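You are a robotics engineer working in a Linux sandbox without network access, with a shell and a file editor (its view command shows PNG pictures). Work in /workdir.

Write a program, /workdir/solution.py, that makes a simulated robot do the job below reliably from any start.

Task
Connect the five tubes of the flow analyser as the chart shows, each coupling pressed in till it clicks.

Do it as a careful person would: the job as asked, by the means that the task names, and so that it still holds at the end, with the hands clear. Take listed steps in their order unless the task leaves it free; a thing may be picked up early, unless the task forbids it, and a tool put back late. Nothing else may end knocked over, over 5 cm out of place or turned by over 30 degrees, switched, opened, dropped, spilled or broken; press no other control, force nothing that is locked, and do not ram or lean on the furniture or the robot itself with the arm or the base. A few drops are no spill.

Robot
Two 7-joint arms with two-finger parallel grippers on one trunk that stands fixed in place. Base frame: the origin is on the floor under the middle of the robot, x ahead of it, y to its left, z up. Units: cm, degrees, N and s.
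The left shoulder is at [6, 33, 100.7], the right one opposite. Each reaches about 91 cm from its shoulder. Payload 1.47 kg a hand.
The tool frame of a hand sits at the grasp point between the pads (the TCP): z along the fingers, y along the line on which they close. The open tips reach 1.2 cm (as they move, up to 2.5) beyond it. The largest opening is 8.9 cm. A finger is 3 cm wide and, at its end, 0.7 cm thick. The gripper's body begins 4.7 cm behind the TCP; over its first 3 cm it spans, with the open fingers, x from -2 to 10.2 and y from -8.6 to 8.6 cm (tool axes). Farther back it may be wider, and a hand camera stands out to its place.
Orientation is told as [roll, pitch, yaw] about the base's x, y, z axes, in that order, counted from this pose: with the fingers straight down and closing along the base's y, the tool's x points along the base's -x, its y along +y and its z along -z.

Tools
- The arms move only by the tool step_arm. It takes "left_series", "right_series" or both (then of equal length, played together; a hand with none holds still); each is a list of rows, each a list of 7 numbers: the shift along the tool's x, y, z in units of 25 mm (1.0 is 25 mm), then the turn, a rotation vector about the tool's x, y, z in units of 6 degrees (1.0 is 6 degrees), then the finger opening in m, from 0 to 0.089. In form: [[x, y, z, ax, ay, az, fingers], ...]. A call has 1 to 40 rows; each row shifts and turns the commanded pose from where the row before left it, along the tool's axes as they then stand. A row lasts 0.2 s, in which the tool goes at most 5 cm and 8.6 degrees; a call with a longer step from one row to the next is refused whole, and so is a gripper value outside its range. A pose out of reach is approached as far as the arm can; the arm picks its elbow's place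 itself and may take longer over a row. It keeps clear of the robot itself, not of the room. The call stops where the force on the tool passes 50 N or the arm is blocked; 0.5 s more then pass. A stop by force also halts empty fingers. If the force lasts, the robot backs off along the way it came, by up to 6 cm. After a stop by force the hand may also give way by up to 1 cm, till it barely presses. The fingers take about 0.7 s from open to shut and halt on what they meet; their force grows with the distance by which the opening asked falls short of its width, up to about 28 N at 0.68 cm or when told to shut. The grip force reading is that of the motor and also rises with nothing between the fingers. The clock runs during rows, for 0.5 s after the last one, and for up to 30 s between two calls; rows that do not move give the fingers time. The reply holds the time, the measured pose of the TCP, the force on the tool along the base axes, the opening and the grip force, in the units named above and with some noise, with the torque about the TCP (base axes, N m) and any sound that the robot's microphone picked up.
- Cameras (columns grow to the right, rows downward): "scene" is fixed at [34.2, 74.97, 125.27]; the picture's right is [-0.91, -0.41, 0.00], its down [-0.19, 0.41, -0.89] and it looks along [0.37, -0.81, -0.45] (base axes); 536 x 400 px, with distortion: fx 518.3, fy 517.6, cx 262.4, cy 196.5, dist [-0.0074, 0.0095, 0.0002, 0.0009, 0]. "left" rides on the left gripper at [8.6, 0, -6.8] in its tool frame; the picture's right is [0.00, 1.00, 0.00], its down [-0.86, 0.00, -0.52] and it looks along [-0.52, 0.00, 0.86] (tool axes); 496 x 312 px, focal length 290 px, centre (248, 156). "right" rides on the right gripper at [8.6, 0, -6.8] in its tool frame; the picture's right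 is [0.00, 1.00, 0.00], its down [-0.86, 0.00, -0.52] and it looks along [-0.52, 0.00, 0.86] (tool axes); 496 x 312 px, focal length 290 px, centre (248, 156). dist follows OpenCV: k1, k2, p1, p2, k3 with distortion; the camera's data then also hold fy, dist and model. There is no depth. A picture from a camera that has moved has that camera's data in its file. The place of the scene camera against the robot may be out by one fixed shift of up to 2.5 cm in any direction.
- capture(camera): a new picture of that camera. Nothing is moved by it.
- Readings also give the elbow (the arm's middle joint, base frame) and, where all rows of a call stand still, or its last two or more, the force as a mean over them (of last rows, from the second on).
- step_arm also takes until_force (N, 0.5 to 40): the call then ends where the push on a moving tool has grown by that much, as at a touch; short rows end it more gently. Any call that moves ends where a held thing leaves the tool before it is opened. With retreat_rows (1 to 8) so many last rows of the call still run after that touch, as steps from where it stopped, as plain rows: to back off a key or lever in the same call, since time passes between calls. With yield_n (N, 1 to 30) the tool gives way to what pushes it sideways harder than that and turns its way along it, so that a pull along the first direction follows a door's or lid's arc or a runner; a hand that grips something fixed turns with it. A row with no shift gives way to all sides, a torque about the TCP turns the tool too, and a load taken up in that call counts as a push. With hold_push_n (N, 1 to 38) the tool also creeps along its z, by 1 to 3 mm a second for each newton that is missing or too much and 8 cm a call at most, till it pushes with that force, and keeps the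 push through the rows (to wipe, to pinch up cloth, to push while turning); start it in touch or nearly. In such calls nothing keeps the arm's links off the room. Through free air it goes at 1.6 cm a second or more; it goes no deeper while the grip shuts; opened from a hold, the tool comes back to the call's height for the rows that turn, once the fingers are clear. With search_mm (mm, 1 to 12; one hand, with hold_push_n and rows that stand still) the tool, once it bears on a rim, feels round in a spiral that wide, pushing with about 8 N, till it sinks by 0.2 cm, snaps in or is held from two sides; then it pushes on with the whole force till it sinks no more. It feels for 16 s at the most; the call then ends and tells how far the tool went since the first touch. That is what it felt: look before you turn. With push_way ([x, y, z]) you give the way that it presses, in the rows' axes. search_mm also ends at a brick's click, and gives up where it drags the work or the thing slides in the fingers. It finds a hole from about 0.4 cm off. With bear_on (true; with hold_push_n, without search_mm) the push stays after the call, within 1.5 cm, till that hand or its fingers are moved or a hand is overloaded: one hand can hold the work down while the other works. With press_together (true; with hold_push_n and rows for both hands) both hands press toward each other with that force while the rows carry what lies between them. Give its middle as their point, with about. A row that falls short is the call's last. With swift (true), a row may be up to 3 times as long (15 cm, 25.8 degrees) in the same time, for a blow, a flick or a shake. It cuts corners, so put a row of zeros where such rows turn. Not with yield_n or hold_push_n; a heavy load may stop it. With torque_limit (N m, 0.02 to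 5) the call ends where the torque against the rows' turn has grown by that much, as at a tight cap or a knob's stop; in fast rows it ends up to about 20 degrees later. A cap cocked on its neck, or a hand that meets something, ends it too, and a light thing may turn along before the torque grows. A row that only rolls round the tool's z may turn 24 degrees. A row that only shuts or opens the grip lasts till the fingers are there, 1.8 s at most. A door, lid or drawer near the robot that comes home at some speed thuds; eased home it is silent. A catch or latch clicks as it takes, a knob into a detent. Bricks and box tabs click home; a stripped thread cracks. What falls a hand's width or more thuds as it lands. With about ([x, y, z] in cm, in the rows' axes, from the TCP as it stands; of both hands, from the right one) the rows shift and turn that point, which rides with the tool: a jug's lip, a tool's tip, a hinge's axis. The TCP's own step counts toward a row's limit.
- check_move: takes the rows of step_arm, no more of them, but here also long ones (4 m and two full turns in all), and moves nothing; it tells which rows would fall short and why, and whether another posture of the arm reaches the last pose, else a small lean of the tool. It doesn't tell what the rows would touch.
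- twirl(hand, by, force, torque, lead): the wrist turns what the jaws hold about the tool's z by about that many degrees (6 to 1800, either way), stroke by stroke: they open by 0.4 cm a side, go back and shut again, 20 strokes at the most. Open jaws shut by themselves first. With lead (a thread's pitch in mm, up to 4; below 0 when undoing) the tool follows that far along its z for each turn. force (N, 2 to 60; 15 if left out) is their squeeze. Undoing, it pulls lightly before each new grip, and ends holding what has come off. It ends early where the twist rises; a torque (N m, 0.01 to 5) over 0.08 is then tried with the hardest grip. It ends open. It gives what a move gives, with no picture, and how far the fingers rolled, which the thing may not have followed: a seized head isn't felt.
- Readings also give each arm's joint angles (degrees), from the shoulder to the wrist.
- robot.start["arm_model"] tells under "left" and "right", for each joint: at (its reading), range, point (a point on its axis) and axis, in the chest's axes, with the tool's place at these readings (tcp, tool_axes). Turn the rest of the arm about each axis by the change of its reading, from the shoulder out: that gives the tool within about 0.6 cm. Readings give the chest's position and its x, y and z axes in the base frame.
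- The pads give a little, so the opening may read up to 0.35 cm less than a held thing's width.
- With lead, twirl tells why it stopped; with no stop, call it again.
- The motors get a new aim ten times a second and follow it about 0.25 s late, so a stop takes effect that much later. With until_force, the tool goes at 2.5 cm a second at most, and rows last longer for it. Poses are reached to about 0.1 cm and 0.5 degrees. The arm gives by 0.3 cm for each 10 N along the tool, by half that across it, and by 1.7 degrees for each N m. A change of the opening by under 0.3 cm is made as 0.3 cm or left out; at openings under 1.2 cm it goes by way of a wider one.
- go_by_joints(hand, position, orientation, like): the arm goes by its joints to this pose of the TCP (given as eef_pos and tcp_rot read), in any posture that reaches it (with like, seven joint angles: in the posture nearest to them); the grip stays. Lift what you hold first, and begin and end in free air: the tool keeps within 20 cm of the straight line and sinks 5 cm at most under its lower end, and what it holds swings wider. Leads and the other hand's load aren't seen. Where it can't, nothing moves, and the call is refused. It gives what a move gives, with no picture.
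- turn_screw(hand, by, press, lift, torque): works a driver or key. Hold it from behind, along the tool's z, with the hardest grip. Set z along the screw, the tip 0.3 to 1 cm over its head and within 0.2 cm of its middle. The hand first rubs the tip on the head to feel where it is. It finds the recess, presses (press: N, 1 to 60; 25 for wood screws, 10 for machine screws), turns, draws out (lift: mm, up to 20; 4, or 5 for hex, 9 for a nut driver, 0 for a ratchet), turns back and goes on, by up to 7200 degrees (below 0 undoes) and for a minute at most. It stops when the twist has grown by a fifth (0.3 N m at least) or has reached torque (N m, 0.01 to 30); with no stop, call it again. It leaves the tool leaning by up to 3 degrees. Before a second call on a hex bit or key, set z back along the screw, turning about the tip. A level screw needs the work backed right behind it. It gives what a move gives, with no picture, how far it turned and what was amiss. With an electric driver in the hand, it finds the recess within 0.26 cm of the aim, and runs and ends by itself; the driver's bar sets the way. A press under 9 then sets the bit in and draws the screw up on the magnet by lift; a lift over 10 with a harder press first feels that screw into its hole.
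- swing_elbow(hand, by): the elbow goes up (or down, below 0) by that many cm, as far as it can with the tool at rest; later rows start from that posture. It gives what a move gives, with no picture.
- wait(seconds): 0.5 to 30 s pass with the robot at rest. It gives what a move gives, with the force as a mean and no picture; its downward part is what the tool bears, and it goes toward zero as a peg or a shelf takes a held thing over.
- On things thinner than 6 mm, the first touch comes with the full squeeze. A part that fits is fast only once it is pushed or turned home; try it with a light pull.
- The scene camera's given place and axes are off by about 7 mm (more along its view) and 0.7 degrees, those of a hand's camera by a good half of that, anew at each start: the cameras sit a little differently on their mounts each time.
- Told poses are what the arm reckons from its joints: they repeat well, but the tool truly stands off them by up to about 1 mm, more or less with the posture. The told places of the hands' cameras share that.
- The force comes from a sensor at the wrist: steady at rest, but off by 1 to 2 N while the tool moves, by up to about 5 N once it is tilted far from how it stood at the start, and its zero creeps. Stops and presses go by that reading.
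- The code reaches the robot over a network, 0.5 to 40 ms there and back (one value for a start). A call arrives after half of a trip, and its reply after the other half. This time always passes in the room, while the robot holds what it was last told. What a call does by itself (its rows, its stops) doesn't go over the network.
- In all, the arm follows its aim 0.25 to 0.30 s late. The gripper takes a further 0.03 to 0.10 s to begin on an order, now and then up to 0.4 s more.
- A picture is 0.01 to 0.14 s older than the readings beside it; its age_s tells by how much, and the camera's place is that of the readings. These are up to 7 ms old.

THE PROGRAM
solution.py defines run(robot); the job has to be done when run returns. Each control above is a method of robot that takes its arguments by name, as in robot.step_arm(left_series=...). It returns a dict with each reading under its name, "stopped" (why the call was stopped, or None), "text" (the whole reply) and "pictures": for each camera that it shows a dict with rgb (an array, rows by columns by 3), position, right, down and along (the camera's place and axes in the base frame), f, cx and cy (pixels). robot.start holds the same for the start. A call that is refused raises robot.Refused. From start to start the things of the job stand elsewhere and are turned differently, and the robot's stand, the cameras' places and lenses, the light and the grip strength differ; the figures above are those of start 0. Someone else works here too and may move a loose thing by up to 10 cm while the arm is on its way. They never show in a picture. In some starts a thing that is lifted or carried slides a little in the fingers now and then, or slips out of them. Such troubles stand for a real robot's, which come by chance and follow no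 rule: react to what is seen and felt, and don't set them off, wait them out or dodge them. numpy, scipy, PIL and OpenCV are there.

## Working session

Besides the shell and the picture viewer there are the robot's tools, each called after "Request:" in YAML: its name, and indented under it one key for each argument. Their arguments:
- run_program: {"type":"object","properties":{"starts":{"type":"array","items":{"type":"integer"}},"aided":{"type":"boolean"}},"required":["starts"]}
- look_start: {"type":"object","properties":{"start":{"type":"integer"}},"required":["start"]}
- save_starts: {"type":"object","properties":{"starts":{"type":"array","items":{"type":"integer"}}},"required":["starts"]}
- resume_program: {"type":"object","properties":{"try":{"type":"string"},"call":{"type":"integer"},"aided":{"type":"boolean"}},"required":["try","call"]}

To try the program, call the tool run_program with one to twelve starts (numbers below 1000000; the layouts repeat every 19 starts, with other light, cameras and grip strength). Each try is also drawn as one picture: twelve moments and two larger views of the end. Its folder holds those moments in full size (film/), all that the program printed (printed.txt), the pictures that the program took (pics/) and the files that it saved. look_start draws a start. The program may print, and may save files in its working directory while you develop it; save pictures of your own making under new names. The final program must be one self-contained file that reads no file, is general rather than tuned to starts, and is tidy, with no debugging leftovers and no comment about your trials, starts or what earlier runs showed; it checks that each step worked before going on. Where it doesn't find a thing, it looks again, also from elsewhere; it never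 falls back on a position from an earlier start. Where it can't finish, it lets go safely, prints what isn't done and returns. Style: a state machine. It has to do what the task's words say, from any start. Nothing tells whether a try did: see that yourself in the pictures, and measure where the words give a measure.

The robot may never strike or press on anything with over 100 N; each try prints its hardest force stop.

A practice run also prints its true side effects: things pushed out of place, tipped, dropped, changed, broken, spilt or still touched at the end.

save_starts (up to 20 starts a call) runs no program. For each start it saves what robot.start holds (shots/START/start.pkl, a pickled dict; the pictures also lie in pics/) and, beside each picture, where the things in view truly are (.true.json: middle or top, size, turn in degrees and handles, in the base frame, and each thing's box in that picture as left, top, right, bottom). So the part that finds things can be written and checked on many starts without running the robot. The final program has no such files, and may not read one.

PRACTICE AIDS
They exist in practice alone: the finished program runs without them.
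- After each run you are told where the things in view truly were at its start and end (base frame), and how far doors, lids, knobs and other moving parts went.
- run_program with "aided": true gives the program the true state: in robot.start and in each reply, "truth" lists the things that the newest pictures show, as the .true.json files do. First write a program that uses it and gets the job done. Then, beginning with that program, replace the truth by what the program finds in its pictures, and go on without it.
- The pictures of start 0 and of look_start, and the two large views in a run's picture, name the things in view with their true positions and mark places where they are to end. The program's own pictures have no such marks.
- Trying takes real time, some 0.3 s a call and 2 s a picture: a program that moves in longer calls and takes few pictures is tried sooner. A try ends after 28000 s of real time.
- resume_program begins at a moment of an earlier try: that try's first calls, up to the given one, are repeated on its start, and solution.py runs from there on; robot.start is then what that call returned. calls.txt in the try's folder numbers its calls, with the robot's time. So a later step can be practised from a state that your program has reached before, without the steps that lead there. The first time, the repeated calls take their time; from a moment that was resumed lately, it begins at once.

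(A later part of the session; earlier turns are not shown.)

View /workdir/v/a.png

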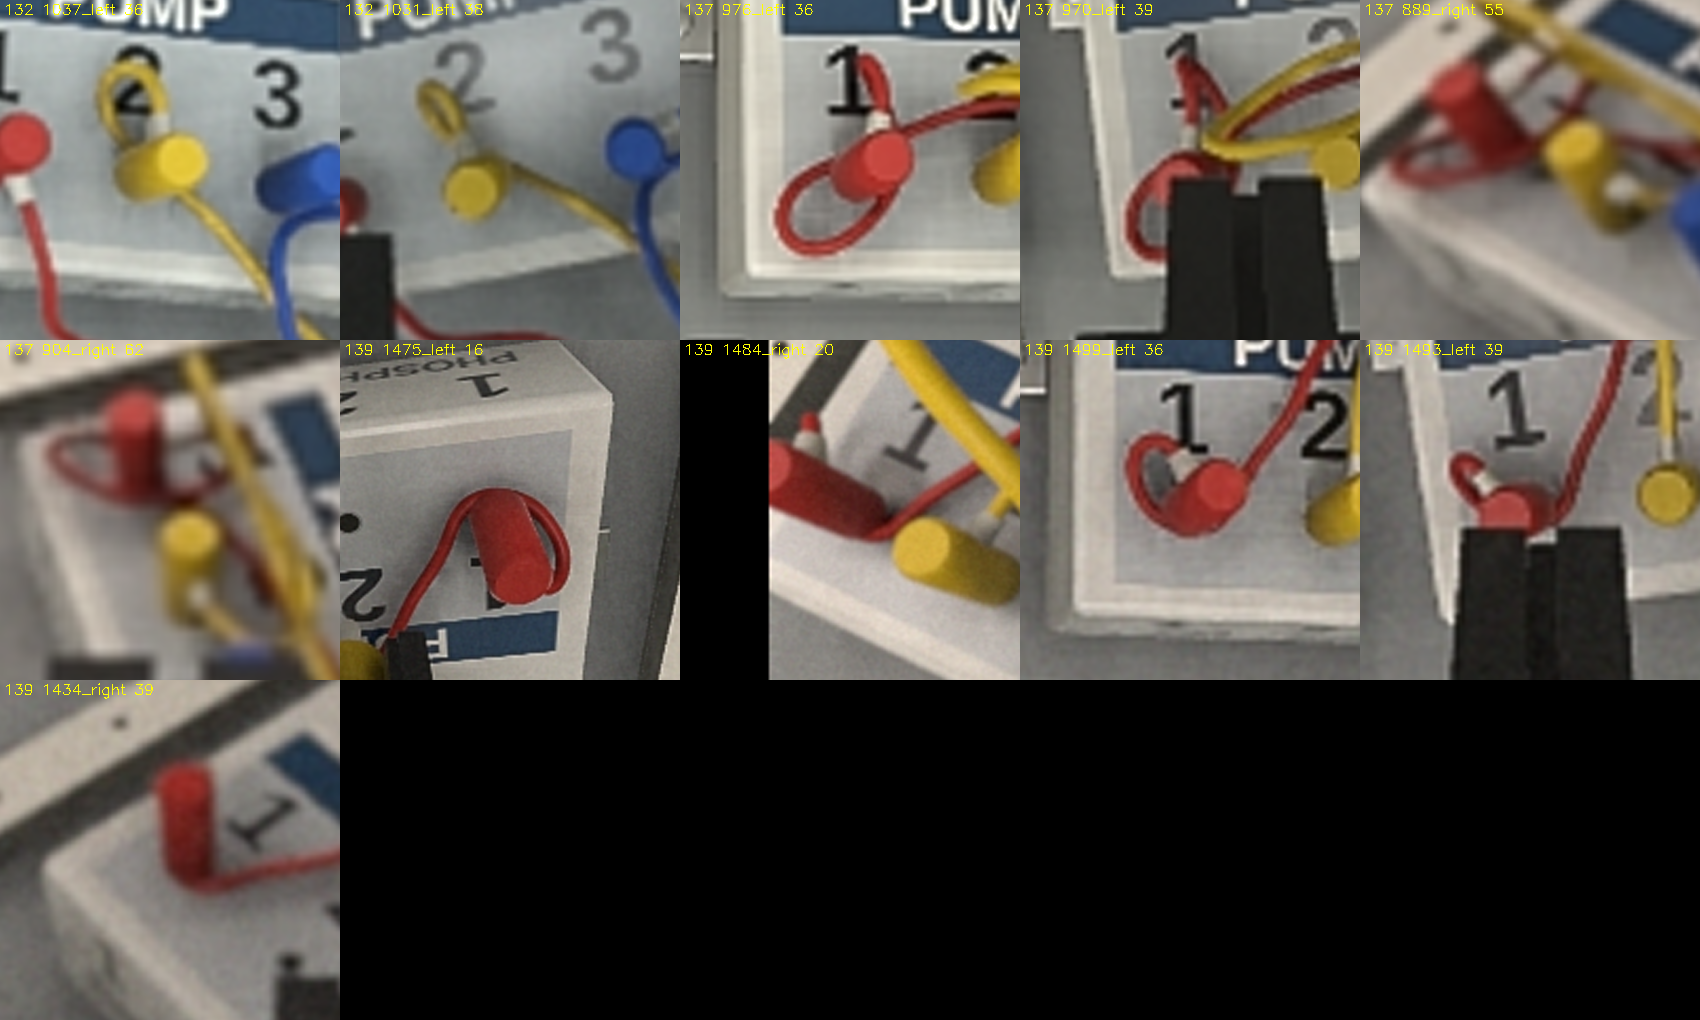

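View /workdir/runs/031_start139/film.png

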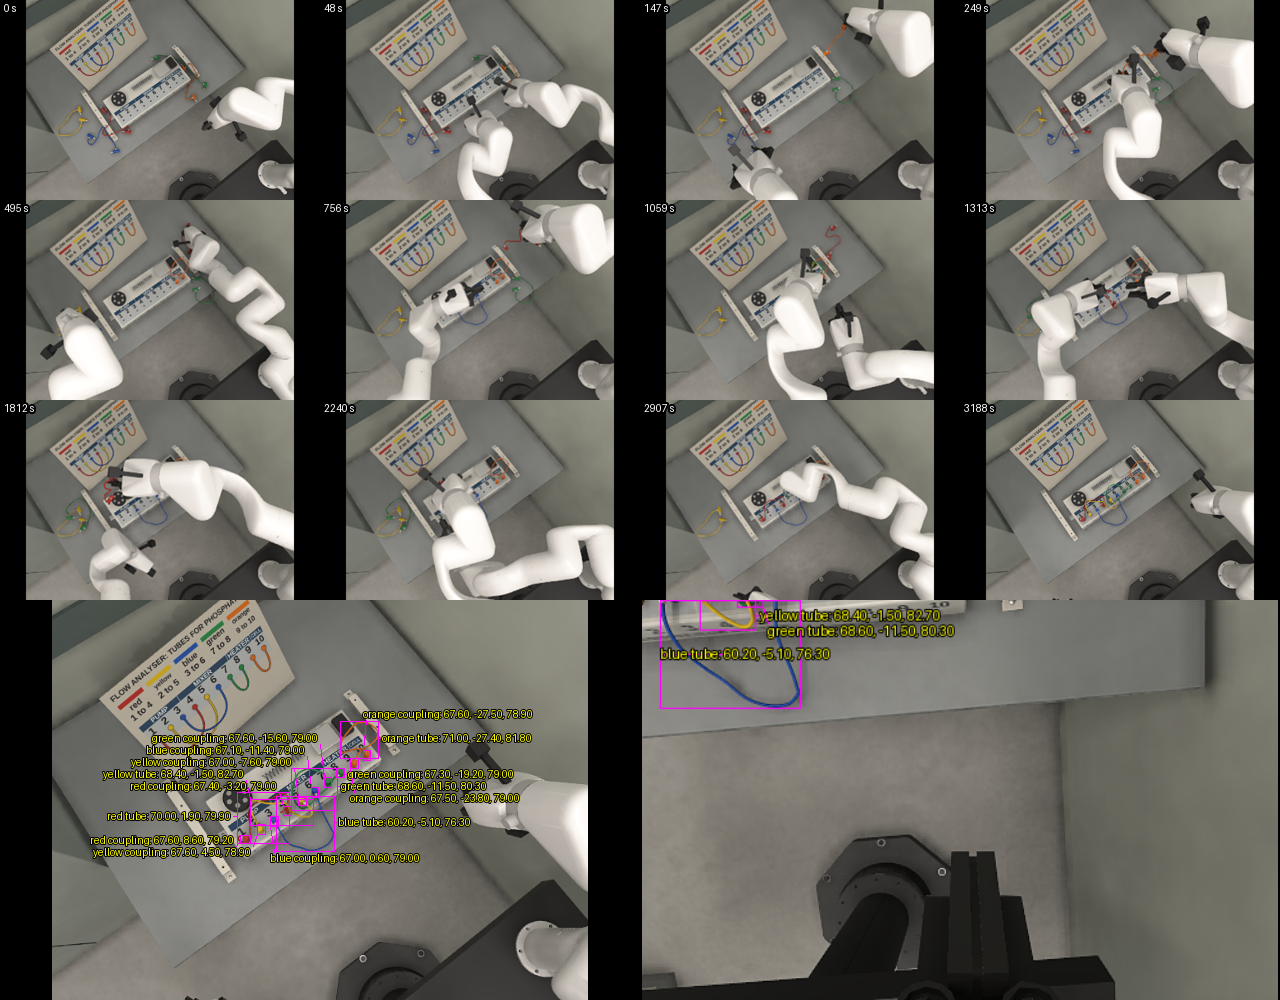

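View /workdir/runs/031_start132/film.png

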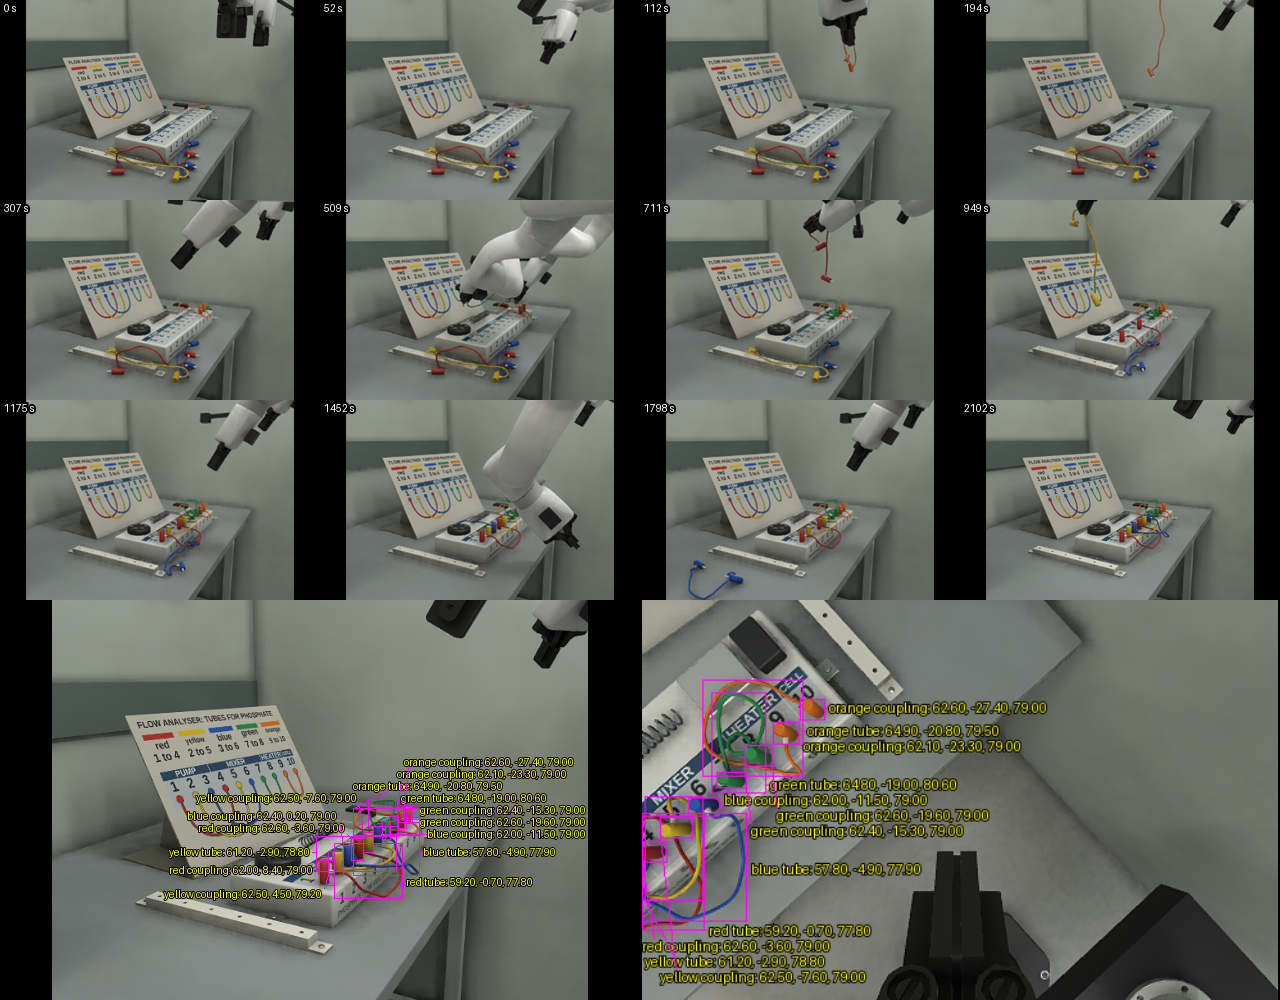

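```bash
cd /workdir; grep -n "#" solution.py | grep -v -- "----" | cut -c1-150; grep -n -E "open\(|pickle|truth|imwrite|import " solution.py; for s in 125 126 127; do cmp runs/030_start$s/solution.py solution.py; done; for s in 128 130 132 133 135 137 139; do cmp runs/031_start$s/solution.py solution.py; done; cat runs/03[01]_*/printed.txt | grep -c "has clicked"; cat runs/03[01]_*/printed.txt | grep -c "hasn't"; grep -c Setback runs/03[01]_*/printed.txt; grep -v -E "^[0-9]+ [0-9.]+ s (step_arm|capture|go_by_joints)$" runs/03[01]_*/calls.txt | head
```

```text
26:# The analyser, measured from the middle of its row of ports (back, left, up).
46:# The chart, measured from the middle of its row of dots (into the board, left, up its slope).
50:# A coupling, measured from the middle of its body, and its tube.
56:# The hand, in its tool frame.
367:    # A start and a stop spread over one swing of a hanging tube leave it at rest.
1154:# A coupling's pose is the middle of its body and a frame: z the way its pin points, x the way its spigot does.
1454:    # Eyes and targets on the analyser's left side, measured from the middle of its ports.
1462:    # In fingers that slant far from its axis, a coupling turns while it is pressed in.
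1464:    # The force of each press in turn; the lighter ones are less apt to click a coupling in on top of a tube.
1873:                del self.views[1]  # The coupling may still have been swinging in the first view.
10:import itertools
12:import cv2
13:import numpy as np
14:from scipy import ndimage, sparse
15:from scipy.optimize import least_squares
16:from scipy.sparse.csgraph import connected_components, dijkstra, minimum_spanning_tree
17:from scipy.spatial import cKDTree
18:from scipy.spatial.transform import Rotation
1509:    def note_open(self, number):
1595:                self.note_open(number)
1685:        self.note_open(number)
1700:        self.note_open(number)
103
37
runs/030_start125/printed.txt:0
runs/030_start126/printed.txt:0
runs/030_start127/printed.txt:1
runs/031_start128/printed.txt:0
runs/031_start130/printed.txt:1
runs/031_start132/printed.txt:3
runs/031_start133/printed.txt:0
runs/031_start135/printed.txt:1
runs/031_start137/printed.txt:2
runs/031_start139/printed.txt:4
```

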